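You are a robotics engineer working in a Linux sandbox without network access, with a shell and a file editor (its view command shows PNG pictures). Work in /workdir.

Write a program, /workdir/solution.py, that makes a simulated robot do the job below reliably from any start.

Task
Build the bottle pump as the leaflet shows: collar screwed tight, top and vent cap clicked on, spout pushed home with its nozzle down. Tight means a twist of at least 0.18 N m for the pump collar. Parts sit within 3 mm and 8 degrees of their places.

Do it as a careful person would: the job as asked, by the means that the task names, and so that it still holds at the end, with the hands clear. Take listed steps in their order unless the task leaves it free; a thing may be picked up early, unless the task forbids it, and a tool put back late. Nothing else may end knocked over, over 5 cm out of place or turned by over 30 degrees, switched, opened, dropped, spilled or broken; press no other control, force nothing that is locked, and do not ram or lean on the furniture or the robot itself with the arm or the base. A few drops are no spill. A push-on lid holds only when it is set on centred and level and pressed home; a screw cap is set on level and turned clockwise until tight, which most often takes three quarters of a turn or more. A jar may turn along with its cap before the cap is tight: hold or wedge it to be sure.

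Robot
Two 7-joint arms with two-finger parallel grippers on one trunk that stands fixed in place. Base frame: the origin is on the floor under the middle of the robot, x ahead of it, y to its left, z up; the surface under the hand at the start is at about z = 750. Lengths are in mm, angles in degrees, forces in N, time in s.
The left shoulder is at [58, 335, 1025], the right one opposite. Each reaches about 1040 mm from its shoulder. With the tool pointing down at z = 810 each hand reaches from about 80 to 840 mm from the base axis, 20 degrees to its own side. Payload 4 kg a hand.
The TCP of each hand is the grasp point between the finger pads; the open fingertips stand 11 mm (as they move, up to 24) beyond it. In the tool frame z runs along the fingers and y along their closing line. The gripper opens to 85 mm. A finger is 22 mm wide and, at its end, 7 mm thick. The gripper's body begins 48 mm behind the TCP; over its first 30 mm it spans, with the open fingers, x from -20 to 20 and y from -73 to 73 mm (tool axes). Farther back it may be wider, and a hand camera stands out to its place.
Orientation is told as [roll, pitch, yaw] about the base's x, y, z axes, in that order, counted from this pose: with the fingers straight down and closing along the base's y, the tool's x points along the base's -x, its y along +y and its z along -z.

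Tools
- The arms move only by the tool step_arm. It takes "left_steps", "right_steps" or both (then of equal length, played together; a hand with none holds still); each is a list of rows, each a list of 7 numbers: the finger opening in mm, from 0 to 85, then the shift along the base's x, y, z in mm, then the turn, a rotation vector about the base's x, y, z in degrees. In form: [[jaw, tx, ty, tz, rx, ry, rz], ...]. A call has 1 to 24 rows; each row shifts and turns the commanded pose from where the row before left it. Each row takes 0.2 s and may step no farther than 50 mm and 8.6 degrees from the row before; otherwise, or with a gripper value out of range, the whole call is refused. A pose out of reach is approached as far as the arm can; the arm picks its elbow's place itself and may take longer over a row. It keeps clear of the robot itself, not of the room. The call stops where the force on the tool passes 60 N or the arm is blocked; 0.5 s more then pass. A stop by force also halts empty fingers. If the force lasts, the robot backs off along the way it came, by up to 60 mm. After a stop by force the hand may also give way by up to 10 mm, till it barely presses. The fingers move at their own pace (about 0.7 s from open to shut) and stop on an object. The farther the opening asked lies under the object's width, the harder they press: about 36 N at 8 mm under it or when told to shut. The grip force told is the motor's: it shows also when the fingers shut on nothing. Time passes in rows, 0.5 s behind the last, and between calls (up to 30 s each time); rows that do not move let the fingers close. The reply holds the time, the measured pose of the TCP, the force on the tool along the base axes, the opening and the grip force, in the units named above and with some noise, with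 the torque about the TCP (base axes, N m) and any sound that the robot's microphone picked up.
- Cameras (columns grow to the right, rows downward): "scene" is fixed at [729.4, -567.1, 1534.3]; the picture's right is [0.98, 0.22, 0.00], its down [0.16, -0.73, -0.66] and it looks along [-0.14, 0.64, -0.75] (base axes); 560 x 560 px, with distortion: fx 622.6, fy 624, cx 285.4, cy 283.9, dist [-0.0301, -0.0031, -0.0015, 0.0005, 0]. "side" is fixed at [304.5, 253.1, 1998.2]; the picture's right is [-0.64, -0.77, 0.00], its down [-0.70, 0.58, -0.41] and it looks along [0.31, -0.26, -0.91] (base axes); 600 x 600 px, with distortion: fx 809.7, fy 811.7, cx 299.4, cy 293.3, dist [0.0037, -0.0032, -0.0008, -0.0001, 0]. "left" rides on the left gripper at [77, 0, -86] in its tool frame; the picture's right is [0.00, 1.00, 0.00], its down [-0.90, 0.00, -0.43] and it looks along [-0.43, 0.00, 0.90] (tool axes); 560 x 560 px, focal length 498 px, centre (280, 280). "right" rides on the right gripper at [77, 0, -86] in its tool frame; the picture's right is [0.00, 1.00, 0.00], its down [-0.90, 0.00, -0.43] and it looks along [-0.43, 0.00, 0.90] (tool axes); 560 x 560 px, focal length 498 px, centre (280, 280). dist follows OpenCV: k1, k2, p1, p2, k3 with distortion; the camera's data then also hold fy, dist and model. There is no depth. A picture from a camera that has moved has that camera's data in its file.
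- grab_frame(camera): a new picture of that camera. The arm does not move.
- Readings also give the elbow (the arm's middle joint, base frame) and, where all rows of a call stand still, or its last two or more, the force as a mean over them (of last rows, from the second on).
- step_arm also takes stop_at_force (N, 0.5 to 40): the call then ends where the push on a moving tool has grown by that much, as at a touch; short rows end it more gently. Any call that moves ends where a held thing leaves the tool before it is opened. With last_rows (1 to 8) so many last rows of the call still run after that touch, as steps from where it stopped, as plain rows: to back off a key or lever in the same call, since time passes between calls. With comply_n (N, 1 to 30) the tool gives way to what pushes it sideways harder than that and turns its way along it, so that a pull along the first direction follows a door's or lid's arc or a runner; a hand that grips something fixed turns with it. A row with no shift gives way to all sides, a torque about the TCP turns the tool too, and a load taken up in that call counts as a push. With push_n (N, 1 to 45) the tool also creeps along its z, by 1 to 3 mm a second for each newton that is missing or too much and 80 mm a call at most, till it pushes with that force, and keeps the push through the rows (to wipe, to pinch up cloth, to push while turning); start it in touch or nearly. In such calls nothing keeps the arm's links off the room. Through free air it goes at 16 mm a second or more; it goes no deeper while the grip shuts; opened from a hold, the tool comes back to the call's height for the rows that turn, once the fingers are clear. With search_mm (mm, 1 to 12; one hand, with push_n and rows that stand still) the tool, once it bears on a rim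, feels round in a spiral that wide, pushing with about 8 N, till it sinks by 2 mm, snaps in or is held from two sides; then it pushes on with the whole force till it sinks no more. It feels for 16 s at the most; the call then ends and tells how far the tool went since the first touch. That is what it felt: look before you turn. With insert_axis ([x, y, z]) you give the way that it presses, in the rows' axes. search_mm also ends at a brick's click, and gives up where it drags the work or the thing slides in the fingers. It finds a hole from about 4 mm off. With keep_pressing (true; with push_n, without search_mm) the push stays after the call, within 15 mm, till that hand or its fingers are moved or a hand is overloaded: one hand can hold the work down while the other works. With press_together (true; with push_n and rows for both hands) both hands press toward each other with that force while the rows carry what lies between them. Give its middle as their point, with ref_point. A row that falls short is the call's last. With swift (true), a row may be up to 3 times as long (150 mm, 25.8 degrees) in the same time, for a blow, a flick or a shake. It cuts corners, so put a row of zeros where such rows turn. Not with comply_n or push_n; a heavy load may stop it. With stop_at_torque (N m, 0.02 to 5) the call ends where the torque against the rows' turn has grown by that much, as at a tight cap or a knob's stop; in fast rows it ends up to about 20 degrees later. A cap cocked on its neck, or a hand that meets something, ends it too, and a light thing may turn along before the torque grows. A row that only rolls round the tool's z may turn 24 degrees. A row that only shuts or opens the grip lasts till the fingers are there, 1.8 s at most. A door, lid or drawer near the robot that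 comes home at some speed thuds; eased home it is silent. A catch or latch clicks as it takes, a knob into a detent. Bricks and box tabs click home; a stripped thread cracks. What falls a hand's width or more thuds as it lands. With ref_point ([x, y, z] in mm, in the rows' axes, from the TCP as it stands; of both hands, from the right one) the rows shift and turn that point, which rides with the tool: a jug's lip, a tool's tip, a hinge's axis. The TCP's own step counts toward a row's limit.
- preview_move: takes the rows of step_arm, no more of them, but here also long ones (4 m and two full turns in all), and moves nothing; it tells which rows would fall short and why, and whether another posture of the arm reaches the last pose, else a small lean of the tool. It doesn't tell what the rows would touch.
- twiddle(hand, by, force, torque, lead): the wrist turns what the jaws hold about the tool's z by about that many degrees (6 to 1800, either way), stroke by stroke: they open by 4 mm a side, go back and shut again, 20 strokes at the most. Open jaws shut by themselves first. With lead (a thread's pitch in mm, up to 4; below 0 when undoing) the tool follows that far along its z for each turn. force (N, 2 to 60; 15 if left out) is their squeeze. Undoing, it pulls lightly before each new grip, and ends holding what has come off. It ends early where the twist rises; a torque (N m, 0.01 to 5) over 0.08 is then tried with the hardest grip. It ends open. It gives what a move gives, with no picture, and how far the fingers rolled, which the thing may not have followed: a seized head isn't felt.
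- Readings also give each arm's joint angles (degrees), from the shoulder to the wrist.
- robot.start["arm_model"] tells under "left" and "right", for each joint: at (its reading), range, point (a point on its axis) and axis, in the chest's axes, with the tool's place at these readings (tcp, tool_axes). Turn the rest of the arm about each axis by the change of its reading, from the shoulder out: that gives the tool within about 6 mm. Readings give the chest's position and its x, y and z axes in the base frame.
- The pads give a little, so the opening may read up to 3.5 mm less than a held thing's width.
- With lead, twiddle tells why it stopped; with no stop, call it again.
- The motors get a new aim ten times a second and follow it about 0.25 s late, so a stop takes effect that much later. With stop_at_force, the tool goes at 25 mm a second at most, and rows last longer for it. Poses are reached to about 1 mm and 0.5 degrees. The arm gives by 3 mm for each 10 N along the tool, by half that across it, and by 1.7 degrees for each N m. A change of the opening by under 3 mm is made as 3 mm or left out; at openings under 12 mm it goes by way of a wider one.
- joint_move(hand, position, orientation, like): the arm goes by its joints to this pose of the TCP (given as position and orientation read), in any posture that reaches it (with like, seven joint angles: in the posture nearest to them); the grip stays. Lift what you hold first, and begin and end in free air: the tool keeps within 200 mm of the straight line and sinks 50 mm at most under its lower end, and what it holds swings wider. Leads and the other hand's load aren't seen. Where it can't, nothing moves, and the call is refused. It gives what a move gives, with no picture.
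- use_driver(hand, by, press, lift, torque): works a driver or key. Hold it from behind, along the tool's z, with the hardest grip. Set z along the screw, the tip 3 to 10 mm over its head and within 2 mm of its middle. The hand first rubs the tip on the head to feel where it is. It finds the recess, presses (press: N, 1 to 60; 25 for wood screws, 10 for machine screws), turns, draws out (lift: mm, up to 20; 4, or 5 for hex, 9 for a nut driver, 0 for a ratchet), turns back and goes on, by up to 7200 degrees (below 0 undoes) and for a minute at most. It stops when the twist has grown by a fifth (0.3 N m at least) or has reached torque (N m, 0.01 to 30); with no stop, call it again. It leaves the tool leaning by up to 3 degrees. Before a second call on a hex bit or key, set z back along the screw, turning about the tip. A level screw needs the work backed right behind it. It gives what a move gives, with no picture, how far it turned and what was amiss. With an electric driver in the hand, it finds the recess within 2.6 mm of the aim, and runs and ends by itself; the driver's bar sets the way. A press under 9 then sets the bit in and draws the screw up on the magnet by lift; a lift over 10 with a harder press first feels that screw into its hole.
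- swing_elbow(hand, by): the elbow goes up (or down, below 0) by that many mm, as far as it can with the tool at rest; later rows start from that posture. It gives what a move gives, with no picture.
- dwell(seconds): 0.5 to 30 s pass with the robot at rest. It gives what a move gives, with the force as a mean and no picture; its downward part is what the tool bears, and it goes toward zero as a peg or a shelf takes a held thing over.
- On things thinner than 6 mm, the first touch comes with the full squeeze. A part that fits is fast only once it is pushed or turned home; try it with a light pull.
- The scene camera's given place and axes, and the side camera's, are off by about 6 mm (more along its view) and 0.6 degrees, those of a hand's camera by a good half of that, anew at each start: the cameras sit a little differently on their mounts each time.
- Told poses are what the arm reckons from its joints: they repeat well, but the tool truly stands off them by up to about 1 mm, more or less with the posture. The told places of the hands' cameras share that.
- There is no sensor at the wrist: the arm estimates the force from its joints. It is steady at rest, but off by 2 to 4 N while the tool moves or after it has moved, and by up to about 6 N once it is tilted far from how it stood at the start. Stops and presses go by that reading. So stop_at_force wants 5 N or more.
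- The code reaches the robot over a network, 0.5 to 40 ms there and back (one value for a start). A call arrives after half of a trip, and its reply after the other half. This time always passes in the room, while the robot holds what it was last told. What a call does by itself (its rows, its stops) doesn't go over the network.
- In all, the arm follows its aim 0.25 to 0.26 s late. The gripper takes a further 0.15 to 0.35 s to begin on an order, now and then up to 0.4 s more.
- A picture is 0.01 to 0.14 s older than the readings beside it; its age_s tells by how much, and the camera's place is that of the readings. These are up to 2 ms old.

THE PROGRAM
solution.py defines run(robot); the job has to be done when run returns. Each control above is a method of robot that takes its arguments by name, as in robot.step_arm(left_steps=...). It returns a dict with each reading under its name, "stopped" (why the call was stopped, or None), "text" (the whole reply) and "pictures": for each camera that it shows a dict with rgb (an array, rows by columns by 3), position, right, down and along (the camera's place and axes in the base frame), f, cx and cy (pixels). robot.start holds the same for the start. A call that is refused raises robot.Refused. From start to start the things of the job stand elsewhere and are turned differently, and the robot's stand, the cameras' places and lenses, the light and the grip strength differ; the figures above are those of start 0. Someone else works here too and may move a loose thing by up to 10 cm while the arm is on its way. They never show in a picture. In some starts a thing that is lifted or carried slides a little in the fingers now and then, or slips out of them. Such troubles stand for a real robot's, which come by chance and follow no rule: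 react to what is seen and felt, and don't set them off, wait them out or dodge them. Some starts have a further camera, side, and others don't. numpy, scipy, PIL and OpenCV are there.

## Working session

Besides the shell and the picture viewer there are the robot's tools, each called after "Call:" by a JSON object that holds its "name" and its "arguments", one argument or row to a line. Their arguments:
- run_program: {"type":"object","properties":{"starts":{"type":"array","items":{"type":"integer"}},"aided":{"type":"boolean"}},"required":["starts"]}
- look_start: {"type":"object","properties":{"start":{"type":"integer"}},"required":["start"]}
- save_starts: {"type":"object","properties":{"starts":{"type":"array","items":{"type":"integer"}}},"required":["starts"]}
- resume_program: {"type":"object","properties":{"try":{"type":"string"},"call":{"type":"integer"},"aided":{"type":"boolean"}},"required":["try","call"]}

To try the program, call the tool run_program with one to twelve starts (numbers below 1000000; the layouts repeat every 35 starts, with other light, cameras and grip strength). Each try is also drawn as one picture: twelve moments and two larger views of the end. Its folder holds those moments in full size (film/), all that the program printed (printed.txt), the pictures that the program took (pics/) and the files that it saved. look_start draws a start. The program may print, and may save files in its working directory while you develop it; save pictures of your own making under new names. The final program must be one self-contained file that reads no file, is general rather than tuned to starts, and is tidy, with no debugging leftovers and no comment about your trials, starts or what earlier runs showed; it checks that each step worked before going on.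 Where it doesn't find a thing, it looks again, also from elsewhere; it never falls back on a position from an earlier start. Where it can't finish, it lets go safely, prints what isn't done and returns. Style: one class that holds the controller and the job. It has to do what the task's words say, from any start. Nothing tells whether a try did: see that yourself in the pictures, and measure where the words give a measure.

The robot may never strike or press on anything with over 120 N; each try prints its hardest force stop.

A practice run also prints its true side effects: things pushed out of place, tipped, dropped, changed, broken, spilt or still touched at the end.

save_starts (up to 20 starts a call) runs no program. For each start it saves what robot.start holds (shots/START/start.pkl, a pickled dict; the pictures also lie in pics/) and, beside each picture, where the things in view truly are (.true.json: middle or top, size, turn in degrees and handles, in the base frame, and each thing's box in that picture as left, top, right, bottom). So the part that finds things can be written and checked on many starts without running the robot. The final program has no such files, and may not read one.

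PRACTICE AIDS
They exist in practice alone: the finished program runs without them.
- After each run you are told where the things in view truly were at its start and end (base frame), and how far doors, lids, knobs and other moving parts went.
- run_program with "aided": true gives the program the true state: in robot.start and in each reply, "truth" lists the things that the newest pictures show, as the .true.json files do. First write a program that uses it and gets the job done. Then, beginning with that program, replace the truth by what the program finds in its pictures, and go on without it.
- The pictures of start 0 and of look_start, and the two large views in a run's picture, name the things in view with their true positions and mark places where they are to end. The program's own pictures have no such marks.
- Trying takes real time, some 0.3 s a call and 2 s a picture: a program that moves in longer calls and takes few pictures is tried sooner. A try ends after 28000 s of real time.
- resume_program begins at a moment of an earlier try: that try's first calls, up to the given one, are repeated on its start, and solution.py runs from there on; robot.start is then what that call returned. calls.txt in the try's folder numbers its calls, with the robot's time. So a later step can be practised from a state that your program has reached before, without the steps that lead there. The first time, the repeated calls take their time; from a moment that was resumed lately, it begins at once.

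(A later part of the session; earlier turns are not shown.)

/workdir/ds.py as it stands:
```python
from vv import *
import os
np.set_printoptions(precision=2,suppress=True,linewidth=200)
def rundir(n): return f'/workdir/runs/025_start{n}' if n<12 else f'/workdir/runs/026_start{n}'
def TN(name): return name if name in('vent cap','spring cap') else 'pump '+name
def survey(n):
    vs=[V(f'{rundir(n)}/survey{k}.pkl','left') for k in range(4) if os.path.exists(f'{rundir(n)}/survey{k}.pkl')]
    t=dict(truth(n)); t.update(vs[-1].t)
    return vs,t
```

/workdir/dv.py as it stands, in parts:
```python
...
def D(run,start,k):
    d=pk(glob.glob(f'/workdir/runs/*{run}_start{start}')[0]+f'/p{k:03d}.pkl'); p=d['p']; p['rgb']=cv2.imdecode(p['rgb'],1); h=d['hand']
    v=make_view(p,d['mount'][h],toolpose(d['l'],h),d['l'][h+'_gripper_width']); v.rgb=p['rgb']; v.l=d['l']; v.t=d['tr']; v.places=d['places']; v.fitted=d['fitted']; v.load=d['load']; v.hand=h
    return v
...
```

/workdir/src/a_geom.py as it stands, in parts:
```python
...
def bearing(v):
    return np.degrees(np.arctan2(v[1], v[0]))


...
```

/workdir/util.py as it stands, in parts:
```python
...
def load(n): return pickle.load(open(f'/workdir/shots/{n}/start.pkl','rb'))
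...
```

```bash
cd /workdir && sed -n '/put the spring in/,$p' runs/046_start75/log.txt | head -30; sed -n '/put the bellows on/,/put the collar on/p' runs/046_start77/log.txt | cut -c1-140| head -50; sed -n '/push the spout/,$p' runs/046_start77/log.txt | cut -c1-140| head -90; grep survey runs/046_start75/log.txt; cat fake.py dv.py
```

```text
[193 p28 256s] STEP put the spring in
[205 p31 268s] search spring 0.07 err [0.7 0.2 3.9] tilt 0/0
[217 p34 280s] search spring 0.06 err [-273.3 -318.4    3.1] tilt 0/0
[231 p37 296s] search spring 0.23 err [0.9 1.7 3.1] tilt 1/0
[237 p38 306s] inspect spring 0.26 err [ 1.5 -0.2  1.1] tilt 2/0
[238 p38 306s]    no route left
[239 p38 306s]    no route left
[240 p38 306s]    no route left
[241 p38 306s]    no route left
[242 p38 306s]    no route left
[243 p38 306s]    no route left
[244 p38 306s]    no route left
[245 p38 306s]    no route left
[246 p38 306s]    no route left
[247 p38 306s]    no route left
[248 p38 306s]    no route left
[249 p38 306s]    no route left
[249 p38 306s] TROUBLE the left arm has no way to where it is needed
[253 p39 309s] inspect spring 0.24 err [ 1.  -0.2  0.4] tilt 0/0
[254 p39 309s]    no route left
[255 p39 309s]    no route left
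[256 p39 309s]    no route left
[257 p39 309s]    no route left
[258 p39 309s]    no route left
[259 p39 309s]    no route left
[260 p39 309s]    no route left
[261 p39 309s]    no route left
[262 p39 309s]    no route left
[263 p39 309s]    no route left
[264 p39 309s]    no route left
[339 p47 458s] STEP put the bellows on
[340 p47 458s] choose left cost 0.0 gap 5.5 yaw 150 tilt 0
[344 p48 463s] inspect bellows 0.32 err [-0.5  0.1  1.1] tilt 0/0
[348 p49 465s] inspect bellows 0.03 err [24.9 34.4 -1.1] tilt 8/0
[349 p49 465s]    no route left
[350 p49 465s]    no route left
[351 p49 465s]    no route left
[352 p49 465s]    no route left
[353 p49 465s]    no route left
[354 p49 465s]    no route left
[354 p49 465s] TROUBLE the left arm has no way to where it is needed
[355 p49 465s]    no route left
[356 p49 465s]    no route left
[357 p49 465s]    no route left
[358 p49 465s]    no route left
[359 p49 465s]    no route left
[360 p49 465s]    no route left
[360 p49 465s] TROUBLE the left arm has no way to where it is needed
[361 p49 465s]    no route left
[362 p49 465s]    no route left
[363 p49 465s]    no route left
[364 p49 465s]    no route left
[365 p49 465s]    no route left
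[366 p49 465s]    no route left
[366 p49 465s] TROUBLE the left arm has no way to where it is needed
[378 p51 487s] search bellows 0.32 err [-1.3  0.2  1.8] tilt 1/0
[382 p52 493s] inspect bellows 0.31 err [-1.4  0.5  0.5] tilt 0/0
[386 p53 501s] inspect bellows 0.25 err [-1.1  0.6  0.5] tilt 1/0
[386 p53 501s] flat bellows 0.65 0.60 beyond -42 err [-0.9  0.5  0. ] tilt 0/0
[386 p53 501s] both bellows err [-0.9  0.5  0. ] tilt 0/0
[387 p53 501s] choose left cost 0.1 gap 5.5 yaw 180 tilt 0
[394 p53 520s] grip bellows 41.20 23.80 short 0.3
[396 p53 520s] choose left cost 0.0 gap 6.0 yaw 133 tilt 0
[401 p54 528s] reverse bellows 0.67 0.36
[401 p54 528s] load bellows 0.67 [-0.9  0.1 -0.4] err [-1.2  1.4  0.5] tilt 1/0
[401 p54 528s] pump body 0.76 err [-1.3  0.6  0.2] tilt 0/0
[408 p54 539s]    stop stopped in row 21 (left hand): the force on the tool changed by as much as was asked; the commanded pose now l
[408 p54 539s] down bellows gap 0.1  [-1.4 -1.1  1.4] ([834.0, 892.0], 33.0)
[414 p55 543s] pump body 0.76 err [-0.6  1.6  0.2] tilt 0/0
[414 p55 543s] seat bellows 0.64 0.37 [-0.1  0.3  0.7] 1 err [-1.1  0.9  0.9] tilt 1/0
[414 p55 543s] STEP put the collar on
[589 p66 817s] STEP push the spout home, nozzle down
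[590 p66 817s] choose left cost 4.9 gap 5.6 yaw 153 tilt 8
[594 p67 831s] inspect spout 0.50 err [-1.3  1.4 -0.3] tilt 98/95
[598 p68 834s] inspect spout 0.44 err [-1.6  1.3 -0. ] tilt 94/95
[598 p68 834s] both spout err [-1.4  1.1  0.2] tilt 94/95
[599 p68 834s] choose left cost 5.1 gap 4.9 yaw 152 tilt 8
[603 p68 848s] grip spout 11.20 16.70 short 0.1
[605 p68 849s] choose left cost 1.6 gap 9.6 yaw -104 tilt 2
[607 p68 851s]    stop stopped in row 5 (left hand): the held thing left the tool; the commanded pose is now the measured one
[607 p68 851s] TROUBLE the spout has left the fingers
[615 p70 857s] search spout 0.54 err [-0.7  0.2  0. ] tilt 90/95
[619 p71 864s] inspect spout 0.57 err [-0.6  0.6 -0.6] tilt 90/95
[623 p72 868s] inspect spout 0.46 err [-0.5  0.6 -0.4] tilt 92/95
[623 p72 868s] both spout err [-0.6  0.7 -0.3] tilt 92/95
[624 p72 868s] choose left cost 5.2 gap 4.8 yaw 152 tilt 8
[632 p72 887s] grip spout 11.20 14.70 short -0.0
[634 p72 888s] choose left cost 3.5 gap 10.0 yaw -104 tilt 1
[639 p73 898s] load spout 0.61 [ 0.8 -1.   0.9] err [-0.5  0.2  0.2] tilt 86/88
[639 p73 898s] pump body 0.75 err [-0.5  0.7  0.2] tilt 0/0
[640 p73 898s]    no route right
[640 p73 898s] TROUBLE the right arm has no way to where it is needed
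[641 p73 898s] choose left cost 5.2 gap 13.0 yaw -104 tilt 20
[645 p74 903s] load spout 0.65 [-0.  -0.2 -0.9] err [-0.8  0.3 -0.1] tilt 105/106
[645 p74 903s] pump body 0.72 err [-1.7  0.6  0.2] tilt 0/0
[646 p74 903s]    no route right
[646 p74 903s] TROUBLE the right arm has no way to where it is needed
[647 p74 903s] choose left cost 5.5 gap 2.1 yaw 135 tilt 19
[651 p74 915s]    stop stopped in row 5 (left hand): the force on the tool changed by as much as was asked; the commanded pose now li
[651 p74 915s] laid spout -0.70 ([746.0, 778.0], -44.0)
[661 p75 934s] inspect spout 0.55 err [-0.9  1.4 -0.6] tilt 91/95
[665 p76 939s] inspect spout 0.51 err [-1.1  1.5 -0.5] tilt 93/95
[665 p76 939s] both spout err [-1.1  1.5 -0.5] tilt 93/95
[666 p76 939s] choose left cost 3.4 gap 5.6 yaw 136 tilt 2
[670 p76 948s] grip spout 11.20 15.00 short 0.3
[672 p76 949s] choose left cost 5.7 gap 16.6 yaw -105 tilt 2
[677 p77 956s] load spout 0.65 [ 1.4 -0.6  0.6] err [-0.6  0.7 -1.1] tilt 91/96
[677 p77 956s] pump body 0.74 err [-1.5  1.   0.2] tilt 0/0
[678 p77 956s]    no route right
[678 p77 956s] TROUBLE the right arm has no way to where it is needed
[679 p77 956s] choose left cost 6.0 gap 20.6 yaw -105 tilt 24
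[683 p78 961s] load spout 0.66 [-0.2  0.3 -0.5] err [-1.1 -0.5 -0.2] tilt 71/74
[683 p78 961s] pump body 0.67 err [-1.7  0.9  0.2] tilt 0/0
[687 p78 972s] steady 18.20 [-52.7, 113.1, -71.9, 142.5, -33.2, -31.9, 149.6]
[689 p79 972s] load spout 0.67 [ 0.1 -0.1  0.1] err [-1.1 -0.4 -0.1] tilt 71/74
[689 p79 972s] pump body 0.67 err [-1.1  1.1  0.2] tilt 0/0
[693 p80 978s] load spout 0.67 [-0.3 -0.1  0. ] err [-0.7 -0.1 -0.9] tilt 71/74
[695 p80 981s] plug [-18.4   0.    0. ] [ 0.2 -1.3 -1.3]
[699 p81 984s] pump body 0.75 err [-1.4  0.9  0.2] tilt 0/0
[699 p81 984s] spout spout 0.73 [-17.7  -0.4   1. ] roll 61.1 err [-1.7 -0.2  0.1] tilt 61/59
[710 p82 997s] pump body 0.73 err [-1.3  1.9  0.2] tilt 0/0
[710 p82 997s] spout spout 0.76 [-17.5   0.3   1.5] roll -0.1 err [-0.8  0.5 -0.4] tilt 5/3
[716 p82 1004s] bear 15 0.00
[717 p82 1005s] bear 15 2.09
[718 p82 1006s] bear 15 4.51
[719 p82 1008s] bear 15 6.89
[720 p82 1009s] bear 15 10.70
[721 p82 1010s] bear 15 13.36
[722 p82 1012s] bear 15 13.80
[722 p82 1012s] bear 4 13.80
[723 p82 1013s] bear 4 10.52
[724 p82 1014s] bear 4 5.87
[725 p82 1016s] bear 4 4.82
[730 p83 1020s] pump body 0.77 err [-1.2  1.3  0.2] tilt 0/0
[730 p83 1020s] spout spout 0.73 [-25.4  -0.2   0.8] roll 0.2 err [-1.   0.2  1.4] tilt 1/2
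[735 p83 1027s]    no route right
[0 p0 0s] STEP survey the table
[24 p5 31s] survey body 0.19 err [ 0.   5.3 -9.9] tilt 0/0
[24 p5 31s] survey top 0.45 err [  0.4   5.3 -10.3] tilt 3/0
[24 p5 31s] survey collar 0.27 err [  0.5   5.5 -10.6] tilt 4/0
[24 p5 31s] survey bellows 0.24 err [ 0.6  5.8 -9.8] tilt 0/0
[24 p5 31s] survey valve 0.21 err [ -0.6   5.6 -10.5] tilt 1/0
[24 p5 31s] survey vent cap 0.32 err [ -0.8   5.8 -10.7] tilt 2/0
[24 p5 31s] survey spout 0.15 err [  0.2   5.6 -13. ] tilt 5/0
[24 p5 31s] survey spring cap 0.31 err [-0.3  6.1 -9.8] tilt 2/0
[24 p5 31s] survey spring 0.10 err [-5.1  7.8 -0.5] tilt 0/0
from dv import *
exec(open('/workdir/src/e_ctrl.py').read())
def note(*a,**k): pass
class F(PumpBuilder):
    def __init__(s,v):
        s.places=dict(v.places); s.fitted=dict(v.fitted); s.load=Record(**v.load) if v.load else None; s.missing=set(); s.strays=set(); s.steadying=False
        s.shoulder={'left':np.array([58,335,1025.]),'right':np.array([58,-335,1025.])}
        s.state=dict(v.l); s.opening={'left':85.,'right':85.}; s.tools={}
    def tool(s,h): return s.tools.get(h, super().tool(h))
    def make_room(s,h): pass
    def can_play(s,h,steps): return True
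from ds import *
def D(run,start,k):
    d=pk(glob.glob(f'/workdir/runs/*{run}_start{start}')[0]+f'/p{k:03d}.pkl'); p=d['p']; p['rgb']=cv2.imdecode(p['rgb'],1); h=d['hand']
    v=make_view(p,d['mount'][h],toolpose(d['l'],h),d['l'][h+'_gripper_width']); v.rgb=p['rgb']; v.l=d['l']; v.t=d['tr']; v.places=d['places']; v.fitted=d['fitted']; v.load=d['load']; v.hand=h
    return v
def pumpshape(fitted):
    shape=list(SHAPES['body'])
    for name,T in fitted.items(): shape+=[Record(**{**vars(s),'frame':T@s.frame}) for s in SHAPES[name] if name!='spring']
    return shape
def full(v,size=560,pump=True):
    it=[]
    if pump and 'body' in v.places: it.append((pumpshape(v.fitted),v.places['body']))
    if v.load: it.append((SHAPES[v.load['name']],v.tool@v.load['pose']))
    try: return overlay(v,it,size/560,560,(280,280),7)
    except Exception: return cv2.resize(br(v.rgb),(size,size))
```

```bash
cd /workdir && ls runs/046_start75 | head -12; sed -n '236,242p' runs/046_start75/calls.txt | cut -c1-400; cat > t.py <<'E'
from dv import *
for r,s,k in (('046',75,37),('046',75,38),('046',75,41),('046',77,48),('046',77,49),('046',77,73),('046',77,74),('046',77,77),('046',77,78)):
    v=D(r,s,k); l=v.l
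    print(s,k,v.hand,[ (l[h+'_position'],l[h+'_orientation'],l[h+'_joint angles'],l[h+'_elbow']) for h in ('left','right')])
    if k in(38,73): print({n:(T[:3,3].round(),round(bearing(T[:3,0]))) for n,T in v.places.items()})
import pickle
st=pickle.load(open('shots/0/start.pkl','rb')); print(st['arm_model']['left']['range'])
E
./py t.py
```

```text
calls.txt
film
film.png
log.txt
p001.pkl
p002.pkl
p003.pkl
p004.pkl
p005.pkl
p006.pkl
p007.pkl
p008.pkl
236 305.9 s step_arm
237 306.0 s grab_frame
238 306.9 s preview_move
239 306.9 s preview_move
240 307.0 s preview_move
241 307.0 s preview_move
242 307.1 s preview_move
75 37 right [([350.6, 379.2, 999.9], [-0.1, 0.2, -179.9], [-17.7, 1.6, -8.0, 114.0, 0.3, 64.1, 9.4], [68.9, 339.0, 1445.1]), ([650.2, -448.3, 1070.0], [5.8, 24.8, -87.4], [-35.5, 51.3, -43.9, 36.1, 7.6, 99.0, 98.0], [321.1, -525.1, 1291.1])]
75 38 left [([816.0, 189.3, 838.5], [0.4, 24.9, -180.0], [10.6, 57.7, -4.3, 57.0, 12.7, 41.4, -19.8], [410.0, 270.0, 1249.9]), ([350.8, -379.4, 999.1], [-0.2, 0.1, -179.8], [-38.3, 2.7, -29.1, 113.4, 1.2, 64.2, 8.9], [69.1, -345.1, 1444.9])]
{'tray': (array([689., 111., 750.]), -90), 'leaflet': (array([887., 136., 750.]), -91), 'top': (array([ 609., -118.,  753.]), 0), 'collar': (array([720., -65., 755.]), 0), 'bellows': (array([757., 109., 755.]), 0), 'spout': (array([758., 326., 792.]), -90), 'spring cap': (array([682., 230., 757.]), 0), 'body': (array([432.,   3., 750.]), 85), 'spring': (array([848., 190., 753.]), -1)}
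75 41 left [([816.2, 187.3, 834.9], [-0.3, 24.8, 179.8], [11.1, 58.2, -4.4, 56.6, 13.9, 41.7, -20.9], [412.1, 266.9, 1246.9]), ([350.7, -379.6, 999.1], [-0.2, 0.1, -179.8], [-38.3, 2.7, -29.1, 113.4, 1.2, 64.2, 8.9], [69.1, -345.1, 1444.9])]
77 48 left [([629.6, -41.4, 904.8], [0.3, 0.7, 150.0], [19.2, 72.3, -79.4, 33.6, -108.5, -98.2, 157.4], [440.0, 209.1, 1159.0]), ([350.6, -380.3, 1000.5], [-0.1, 0.1, -179.9], [-37.0, 2.5, -27.8, 113.3, 1.2, 64.4, 8.8], [69.2, -343.9, 1444.9])]
77 49 left [([654.8, 1.8, 849.4], [0.0, 0.2, 150.1], [13.2, 76.1, -78.5, 38.8, -107.4, -93.6, 158.7], [459.1, 247.0, 1131.8]), ([350.6, -380.3, 1000.5], [-0.1, 0.1, -179.9], [-37.0, 2.5, -27.7, 113.3, 1.2, 64.4, 8.8], [69.2, -343.9, 1444.9])]
77 73 left [([328.3, 60.0, 940.6], [-0.9, -0.2, -104.5], [60.3, 17.4, 20.4, 107.6, -7.9, 56.9, -111.9], [128.1, 222.2, 1426.1]), ([351.1, -379.8, 1000.7], [0.0, 0.1, -179.7], [-75.3, 37.4, -102.9, 112.5, -142.9, -79.7, 141.8], [110.9, -575.9, 1363.0])]
{'tray': (array([582.,  67., 750.]), -95), 'leaflet': (array([771., 177., 750.]), -91), 'body': (array([368.,   1., 750.]), 76)}
77 74 left [([369.2, 50.6, 933.3], [-19.4, -0.7, -104.0], [48.0, 34.1, 19.3, 85.6, -16.7, 81.2, -100.5], [223.0, 157.0, 1372.0]), ([351.0, -379.7, 1000.7], [0.0, 0.1, -179.7], [-75.3, 37.4, -102.9, 112.5, -142.9, -79.7, 141.8], [110.9, -575.9, 1363.0])]
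77 77 left [([321.7, 60.1, 940.6], [2.3, 0.0, -104.9], [62.6, 15.1, 19.9, 110.9, -5.1, 53.0, -115.6], [117.1, 232.8, 1429.9]), ([349.7, -379.8, 999.9], [0.0, 0.0, -179.9], [-23.6, 1.9, -14.0, 113.8, 0.5, 64.4, 9.5], [68.7, -340.1, 1444.9])]
77 78 left [([276.2, 74.9, 928.7], [23.8, -0.9, -104.9], [86.5, 3.4, 21.9, 134.5, 33.6, 30.2, -167.6], [68.1, 302.8, 1445.0]), ([349.7, -379.7, 999.9], [0.0, 0.0, -179.9], [-23.6, 1.9, -14.0, 113.8, 0.5, 64.4, 9.5], [68.7, -340.1, 1444.9])]
[[-175.0, 175.0], [-126.0, 126.0], [-175.0, 175.0], [2.0, 145.0], [-175.0, 175.0], [-117.0, 117.0], [-175.0, 175.0]]
```

```bash
cd /workdir && for d in runs/04[456]_start*; do echo "$(basename $d) noroute L$(grep -c 'no route left' $d/log.txt) R$(grep -c 'no route right' $d/log.txt) jm $(grep -c joint_move $d/calls.txt) | $(grep steady $d/log.txt | sed 's/.*steady [0-9.]* //; s/\.[0-9]//g' | tr '\n' ' ')"; done
```

```text
044_start35 noroute L0 R0 jm 2 | [-45, 90, -64, 122, 10, 5, 96] [-45, 91, -63, 123, -5, 2, 112] [-46, 92, -64, 126, -31, -1, 139] 
044_start36 noroute L0 R0 jm 3 | [-48, 93, -63, 132, -25, -4, 136] [-48, 95, -63, 134, -22, -8, 134] 
044_start37 noroute L0 R0 jm 2 | [-46, 90, -63, 126, -3, 2, 110] [-45, 91, -63, 123, -8, 3, 116] [-45, 91, -63, 124, -17, 1, 125] 
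044_start38 noroute L0 R0 jm 2 | [-49, 96, -62, 137, -16, -9, 129] [-47, 93, -62, 131, -19, -2, 129] 
044_start39 noroute L0 R0 jm 2 | [-45, 89, -63, 122, -13, 6, 120] [-44, 89, -62, 122, -20, 6, 127] [-45, 91, -63, 125, -32, 0, 140] 
044_start40 noroute L0 R0 jm 2 | [-45, 89, -63, 123, -24, 3, 130] [-44, 89, -61, 122, -29, 6, 136] 
044_start41 noroute L0 R0 jm 3 | [-47, 92, -62, 133, -4, -4, 115] [-47, 93, -61, 132, -11, -4, 122] [-48, 96, -63, 134, -26, -9, 138] 
044_start42 noroute L0 R0 jm 2 | [-47, 91, -62, 131, -15, -1, 125] [-47, 93, -62, 132, -14, -4, 125] 
044_start43 noroute L0 R0 jm 2 | [-45, 88, -62, 123, -41, 4, 146] [-47, 96, -66, 127, -43, -5, 152] [-48, 99, -69, 128, -43, -11, 151] 
044_start44 noroute L0 R0 jm 2 | [-45, 89, -63, 122, -8, 6, 115] [-45, 90, -63, 122, 1, 4, 106] [-45, 91, -63, 124, -0, 2, 108] 
044_start54 noroute L0 R0 jm 2 | [-48, 93, -63, 132, -32, -3, 142] [-49, 96, -64, 134, -35, -8, 147] 
044_start59 noroute L0 R0 jm 2 | [-45, 89, -63, 121, -4, 6, 110] [-43, 89, -63, 120, -9, 6, 116] 
045_start45 noroute L0 R0 jm 3 | [-47, 91, -62, 129, -16, -0, 125] [-43, 88, -61, 120, -24, 8, 130] [-44, 89, -62, 123, -45, 2, 151] 
045_start46 noroute L0 R0 jm 2 | [-45, 89, -63, 122, -2, 5, 109] [-45, 90, -63, 121, -6, 5, 113] [-45, 91, -63, 124, -12, 0, 120] 
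045_start47 noroute L0 R0 jm 2 | [-46, 90, -62, 125, -12, 3, 120] [-45, 90, -62, 125, -15, 2, 123] 
045_start48 noroute L0 R0 jm 2 | [-52, 90, -61, 129, -5, 4, 116] [-45, 90, -63, 122, -9, 4, 115] [-45, 90, -62, 123, -24, 3, 131] 
045_start49 noroute L0 R0 jm 2 | [-46, 89, -61, 125, -32, 4, 140] [-45, 89, -61, 125, -39, 3, 147] 
045_start50 noroute L0 R0 jm 3 | [-40, 82, -56, 115, -29, 19, 134] [-45, 89, -61, 123, -36, 5, 143] [-45, 90, -62, 124, -35, 2, 142] 
045_start51 noroute L0 R0 jm 2 | [-45, 90, -62, 125, -11, 3, 119] [-45, 90, -61, 126, -62, 2, 170] [-46, 91, -62, 126, -47, 1, 155] 
045_start52 noroute L0 R0 jm 2 | [-44, 88, -61, 122, -27, 6, 133] [-34, 89, -65, 114, -20, 4, 121] [-45, 91, -63, 124, -30, 0, 137] 
045_start53 noroute L0 R0 jm 7 | 
045_start55 noroute L0 R0 jm 2 | [-46, 90, -63, 125, -9, 3, 117] [-45, 90, -62, 125, -16, 3, 124] 
045_start56 noroute L1 R0 jm 2 | [-48, 93, -62, 132, -30, -3, 140] [-47, 94, -63, 132, -28, -5, 139] [-46, 90, -60, 128, -19, 3, 130] 
045_start57 noroute L0 R0 jm 3 | [-48, 94, -63, 133, -32, -5, 143] [-47, 92, -62, 131, -29, -1, 139] 
046_start48 noroute L0 R0 jm 2 | [-55, 87, -60, 124, -9, 11, 119] [-45, 90, -63, 122, -11, 4, 118] [-45, 91, -63, 123, -11, 1, 119] 
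046_start53 noroute L0 R0 jm 2 | [-45, 90, -62, 126, -27, 1, 134] [-44, 89, -61, 124, -32, 5, 140] [-46, 92, -63, 126, -34, -0, 142] 
046_start58 noroute L0 R0 jm 3 | [-44, 88, -58, 133, 29, -16, 75] [-46, 92, -65, 121, 28, 7, 79] [-46, 92, -64, 124, 20, 1, 87] 
046_start70 noroute L0 R0 jm 2 | [-46, 91, -64, 124, 11, 2, 95] [-45, 91, -64, 122, 8, 3, 99] [-46, 92, -64, 123, 9, 2, 98] 
046_start71 noroute L0 R0 jm 2 | [-48, 94, -63, 132, -36, -4, 147] [-48, 94, -63, 132, -42, -4, 154] [-49, 98, -65, 134, -41, -10, 152] 
046_start72 noroute L0 R0 jm 2 | [-45, 90, -63, 125, 0, 2, 107] [-44, 89, -62, 120, -12, 7, 119] [-44, 89, -62, 121, -18, 7, 125] 
046_start73 noroute L0 R0 jm 3 | [-48, 92, -60, 135, 13, -4, 98] [-47, 92, -60, 132, 11, -3, 99] [-47, 92, -60, 135, 11, -8, 100] 
046_start74 noroute L0 R0 jm 2 | [-44, 88, -63, 118, -4, 12, 111] [-45, 90, -62, 123, -26, 3, 134] [-46, 93, -64, 125, -40, -1, 148] 
046_start75 noroute L120 R0 jm 2 | [-44, 86, -60, 122, -35, 8, 141] 
046_start76 noroute L0 R0 jm 2 | [-47, 92, -61, 133, 4, -4, 105] [-46, 92, -61, 132, -0, -3, 111] [-47, 94, -62, 133, -6, -6, 117] 
046_start77 noroute L18 R4 jm 5 | [-48, 93, -62, 134, -24, -4, 135] [-51, 108, -69, 141, -27, -27, 142] [-52, 113, -71, 142, -33, -31, 149] 
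046_start78 noroute L0 R0 jm 2 | [-45, 88, -61, 123, -34, 6, 141] [-44, 88, -60, 122, -41, 6, 148] [-45, 91, -62, 124, -42, 1, 149] 
```

```bash
cd /workdir && ./lg 046 77 'stand the body' 'put the spring in' | head -60; grep -h "laid body" runs/04[456]_start*/log.txt | sed 's/.*], //; s/)//' | tr '\n' ' '
```

```text
[24 p5 30s] STEP stand the body between the arms
[25 p5 30s] choose left cost 0.0 gap 11.3 yaw 150 tilt 0
[29 p6 49s] inspect body 0.33 err [-0. -1.4 -3. ] tilt 0/0
[33 p7 52s] inspect body 0.23 err [0.4 -1.2 -2.9] tilt 0/0
[33 p7 52s] flat body 0.75 0.47 beyond -93 err [0.9 -2. 0. ] tilt 0/0
[33 p7 52s] both body err [0.9 -2. 0. ] tilt 0/0
[34 p7 52s] choose left cost 0.0 gap 11.3 yaw 150 tilt 0
[39 p7 61s] grip body 50.20 23.50 short 0.8
[41 p7 62s] choose left cost 0.0 gap 72.7 yaw 150 tilt 0
[44 p7 68s] laid body -0.30 ([750.0, 843.0], -93.0)
[46 p7 70s] STEP set up the left camera
[62 p11 85s] mount body 0.75 [-0.1 4.4 -1.9] [0.46 -0.25 0.12] err [-1. 0. 0.2] tilt 0/0
[62 p11 85s] STEP set up the right camera
[80 p15 110s] mount body 0.76 [-0.5 1.9 -0. ] [0.55 -0.24 -0.11] err [-0. -0.9 0.2] tilt 0/0
[80 p15 110s] STEP click the vent cap on
[83 p15 119s] choose left cost 2.2 gap 5.6 yaw -135 tilt 1
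[87 p16 122s] inspect vent cap 0.63 err [-1.5 1.1 1. ] tilt 1/0
[91 p17 124s] inspect vent cap 0.63 err [-0.9 1.4 1.4] tilt 1/0
[91 p17 124s] flat vent cap 0.78 0.77 beyond 29 err [-1.4 0.9 0.2] tilt 0/0
[91 p17 124s] both vent cap err [-1.4 0.9 0.2] tilt 0/0
[92 p17 124s] choose left cost 2.2 gap 5.5 yaw -135 tilt 0
[96 p17 131s] grip vent cap 15.80 15.40 short -0.2
[98 p17 132s] choose left cost 0.4 gap 4.0 yaw 85 tilt 0
[103 p18 142s] load vent cap 0.87 [-1. 1. -0.] err [-1.2 0.6 0.5] tilt 1/0
[103 p18 142s] pump body 0.78 err [-1.1 0.2 0.2] tilt 0/0
[107 p18 151s] steady 19.50 [-48.0, 93.1, -62.1, 134.4, -24.4, -4.0, 135.8]
[109 p19 152s] load vent cap 0.87 [-0.1 0.1 -0. ] err [-1.2 0.7 0.4] tilt 1/0
[109 p19 152s] pump body 0.77 err [-1.3 0.3 0.2] tilt 0/0
[113 p19 157s] down vent cap gap 0.0 snap [-2.1 -0.2 1.9] ([808.0, 826.0], -112.0)
[119 p20 161s] pump body 0.79 err [-1.3 0.1 0.2] tilt 0/0
[119 p20 161s] seat vent cap 0.84 0.51 [-0.5 -0.1 0.1] 1 err [-0.8 1. 0.3] tilt 1/0
[119 p20 161s] STEP turn the body round
[124 p20 168s] choose left cost 1.5 gap 11.5 yaw 45 tilt 0
[128 p21 171s] inspect body 0.29 err [-1.4 -0.1 -0.1] tilt 0/0
[132 p22 174s] inspect body 0.30 err [-1.2 0.1 0.1] tilt 0/0
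[132 p22 174s] flat body 0.69 0.69 beyond 108 err [-1.2 0.1 0.2] tilt 0/0
[132 p22 174s] both body err [-1.2 0.1 0.2] tilt 0/0
[133 p22 174s] choose left cost 1.5 gap 11.5 yaw 45 tilt 0
[141 p22 185s] grip body 50.20 23.50 short 0.4
[143 p22 186s] choose left cost 0.8 gap 72.3 yaw -137 tilt 0
[147 p22 194s] laid body 10.50 ([750.0, 842.0], 76.0)
[149 p22 196s] STEP put the valve in
[150 p22 196s] choose left cost 0.0 gap 5.5 yaw 165 tilt 1
[154 p23 199s] inspect valve 0.46 err [-1.6 1.1 0.5] tilt 0/0
[158 p24 202s] inspect valve 0.55 err [-1.7 1.1 -0.1] tilt 0/0
[158 p24 202s] flat valve 0.74 0.74 beyond -97 err [-1.7 1.1 0. ] tilt 0/0
[158 p24 202s] both valve err [-1.7 1.1 0. ] tilt 0/0
[159 p24 202s] choose left cost 0.0 gap 5.5 yaw 165 tilt 0
[163 p24 206s] grip valve 13.90 23.90 short -0.5
[165 p24 207s] choose left cost 0.0 gap 3.9 yaw 133 tilt 0
[169 p25 214s] load valve 0.78 [-0.1 0.4 0. ] err [-1.5 1.4 -0.6] tilt 0/0
[169 p25 214s] pump body 0.81 err [-1.4 0.7 0.2] tilt 0/0
[176 p25 221s] down valve gap -0.2 [-1.1 -0.8 1.8] ([828.0, 860.0], 14.0)
[182 p26 225s] pump body 0.78 err [-1. 0.8 0.2] tilt 0/0
[182 p26 225s] seat valve 0.73 0.46 [0.7 -0.5 0.8] 2 err [-0.4 0.6 1. ] tilt 2/0
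[182 p26 225s] STEP put the spring in
-95.0 85.0 -95.0 85.0 -95.0 85.0 -94.0 86.0 -94.0 86.0 -96.0 85.0 -95.0 85.0 -95.0 85.0 -96.0 81.0 -95.0 85.0 -94.0 86.0 -95.0 85.0 -95.0 86.0 -95.0 85.0 -95.0 85.0 -96.0 84.0 -95.0 85.0 -89.0 84.0 -94.0 84.0 -94.0 84.0 -95.0 86.0 -95.0 85.0 -95.0 86.0 -96.0 85.0 -95.0 86.0 -105.0 86.0 -96.0 85.0 -95.0 85.0 -95.0 85.0 -94.0 85.0 -85.0 84.0 -95.0 86.0 -95.0 85.0 -93.0 76.0 -95.0 85.0 
```

```bash
cd /workdir && grep -H "MOVED pump body" runs/0[34]*_start*/log.txt | sed 's/runs.//; s/.log.txt//; s/  */ /g' | cut -c1-170 | tail -40
```

```text
032_start3:[30 p6 40s] MOVED pump body [-19. 60. 0.] to [532. 114. 801.] tilt 0 yaw -166.00 -157.00
032_start3:[31 p6 41s] MOVED pump body [-2. 7. 0.] to [530. 121. 801.] tilt 0 yaw -157.00 -156.00
032_start3:[146 p25 202s] MOVED pump body [-4. 1. 0.] to [348. 0. 796.] tilt 0 yaw -95.00 -93.00
033_start10:[160 p26 197s] MOVED pump body [11. 49. 0.] to [424. 47. 796.] tilt 0 yaw -95.00 -94.00
033_start10:[161 p26 200s] MOVED pump body [11. 46. 0.] to [435. 93. 796.] tilt 0 yaw -94.00 -94.00
033_start10:[174 p27 214s] MOVED pump body [ 6. 17. 0.] to [441. 110. 796.] tilt 0 yaw -94.00 -90.00
033_start7:[37 p7 51s] MOVED pump body [-3. -5. 0.] to [548. 66. 801.] tilt 0 yaw -95.00 -95.00
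033_start9:[292 p40 342s] MOVED pump body [-15. -1. 0.] to [416. -2. 796.] tilt 0 yaw 85.00 94.00
038_start14:[440 p58 624s] MOVED pump body [ 14. -11. 0.] to [424. -12. 796.] tilt 0 yaw 85.00 89.00
038_start14:[458 p58 657s] MOVED pump body [22. -8. 0.] to [449. -29. 796.] tilt 0 yaw 90.00 86.00
038_start14:[475 p60 682s] MOVED pump body [12. 7. 0.] to [461. -22. 796.] tilt 0 yaw 86.00 87.00
038_start15:[1205 p128 1709s] MOVED pump body [-4. -4. 0.] to [431. -13. 796.] tilt 0 yaw 81.00 81.00
038_start15:[1206 p128 1709s] MOVED pump body [-1. -5. 0.] to [430. -18. 796.] tilt 0 yaw 81.00 82.00
038_start15:[1215 p128 1730s] MOVED pump body [-4. -2. 0.] to [426. -20. 796.] tilt 0 yaw 81.00 82.00
038_start15:[1218 p128 1732s] MOVED pump body [-24. -21. 0.] to [402. -41. 796.] tilt 0 yaw 82.00 83.00
038_start19:[783 p94 1058s] MOVED pump body [-8. 5. 0.] to [332. 15. 803.] tilt 14 yaw 115.00 134.00
038_start19:[1080 p94 1389s] MOVED pump body [-18. -15. -61.] to [153. 20. 767.] tilt 88 yaw 87.00 89.00
039_start11:[31 p6 56s] MOVED pump body [ 25. -59. 0.] to [ 584. -100. 801.] tilt 0 yaw 104.00 110.00
039_start11:[500 p53 704s] MOVED pump body [-5. 7. 1.] to [426. 4. 797.] tilt 2 yaw 83.00 83.00
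039_start11:[501 p53 705s] MOVED pump body [-5. 6. -1.] to [421. 10. 796.] tilt 0 yaw 83.00 82.00
039_start13:[56 p9 89s] MOVED pump body [ 24. -43. 0.] to [458. -43. 796.] tilt 0 yaw -95.00 -95.00
039_start13:[57 p9 90s] MOVED pump body [ 14. -25. 0.] to [472. -68. 796.] tilt 0 yaw -95.00 -95.00
040_start20:[31 p6 52s] MOVED pump body [23. -6. 0.] to [583. 62. 801.] tilt 0 yaw -52.00 -52.00
040_start20:[32 p6 52s] MOVED pump body [ 68. -20. 0.] to [651. 42. 801.] tilt 0 yaw -52.00 -52.00
040_start7:[41 p7 63s] MOVED pump body [-3. -6. 0.] to [548. 65. 801.] tilt 0 yaw -95.00 -95.00
040_start7:[58 p9 84s] MOVED pump body [50. 26. 0.] to [402. 25. 796.] tilt 0 yaw -96.00 -96.00
040_start7:[225 p35 296s] MOVED pump body [19. 9. -1.] to [367. 154. 780.] tilt 97 yaw -154.00 -155.00
044_start37:[540 p60 746s] MOVED pump body [ 2. -4. 0.] to [432. -9. 796.] tilt 0 yaw 83.00 83.00
044_start43:[31 p6 54s] MOVED pump body [ 24. -80. 0.] to [647. 37. 801.] tilt 0 yaw -71.00 -69.00
045_start48:[55 p9 79s] MOVED pump body [-42. -28. 0.] to [387. -28. 796.] tilt 0 yaw -96.00 -95.00
045_start52:[103 p18 157s] MOVED pump body [17. 25. 0.] to [446. 24. 796.] tilt 0 yaw -94.00 -94.00
045_start52:[104 p18 160s] MOVED pump body [24. 36. 0.] to [470. 60. 796.] tilt 0 yaw -94.00 -94.00
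045_start53:[31 p6 53s] MOVED pump body [ 44. -27. 0.] to [604. -1. 801.] tilt 0 yaw 80.00 76.00
045_start53:[32 p6 54s] MOVED pump body [ 25. -15. 0.] to [629. -16. 801.] tilt 0 yaw 76.00 75.00
046_start48:[56 p9 79s] MOVED pump body [ -8. -47. 0.] to [420. -47. 796.] tilt 0 yaw -96.00 -96.00
046_start48:[57 p9 80s] MOVED pump body [ -2. -12. 0.] to [418. -59. 796.] tilt 0 yaw -96.00 -97.00
046_start73:[31 p6 51s] MOVED pump body [59. 61. 0.] to [610. 115. 801.] tilt 0 yaw -166.00 -164.00
046_start73:[47 p9 67s] MOVED pump body [-5. -3. 0.] to [605. 112. 801.] tilt 0 yaw -164.00 -163.00
046_start75:[31 p6 53s] MOVED pump body [-9. 63. 0.] to [633. 140. 801.] tilt 0 yaw -24.00 -31.00
```

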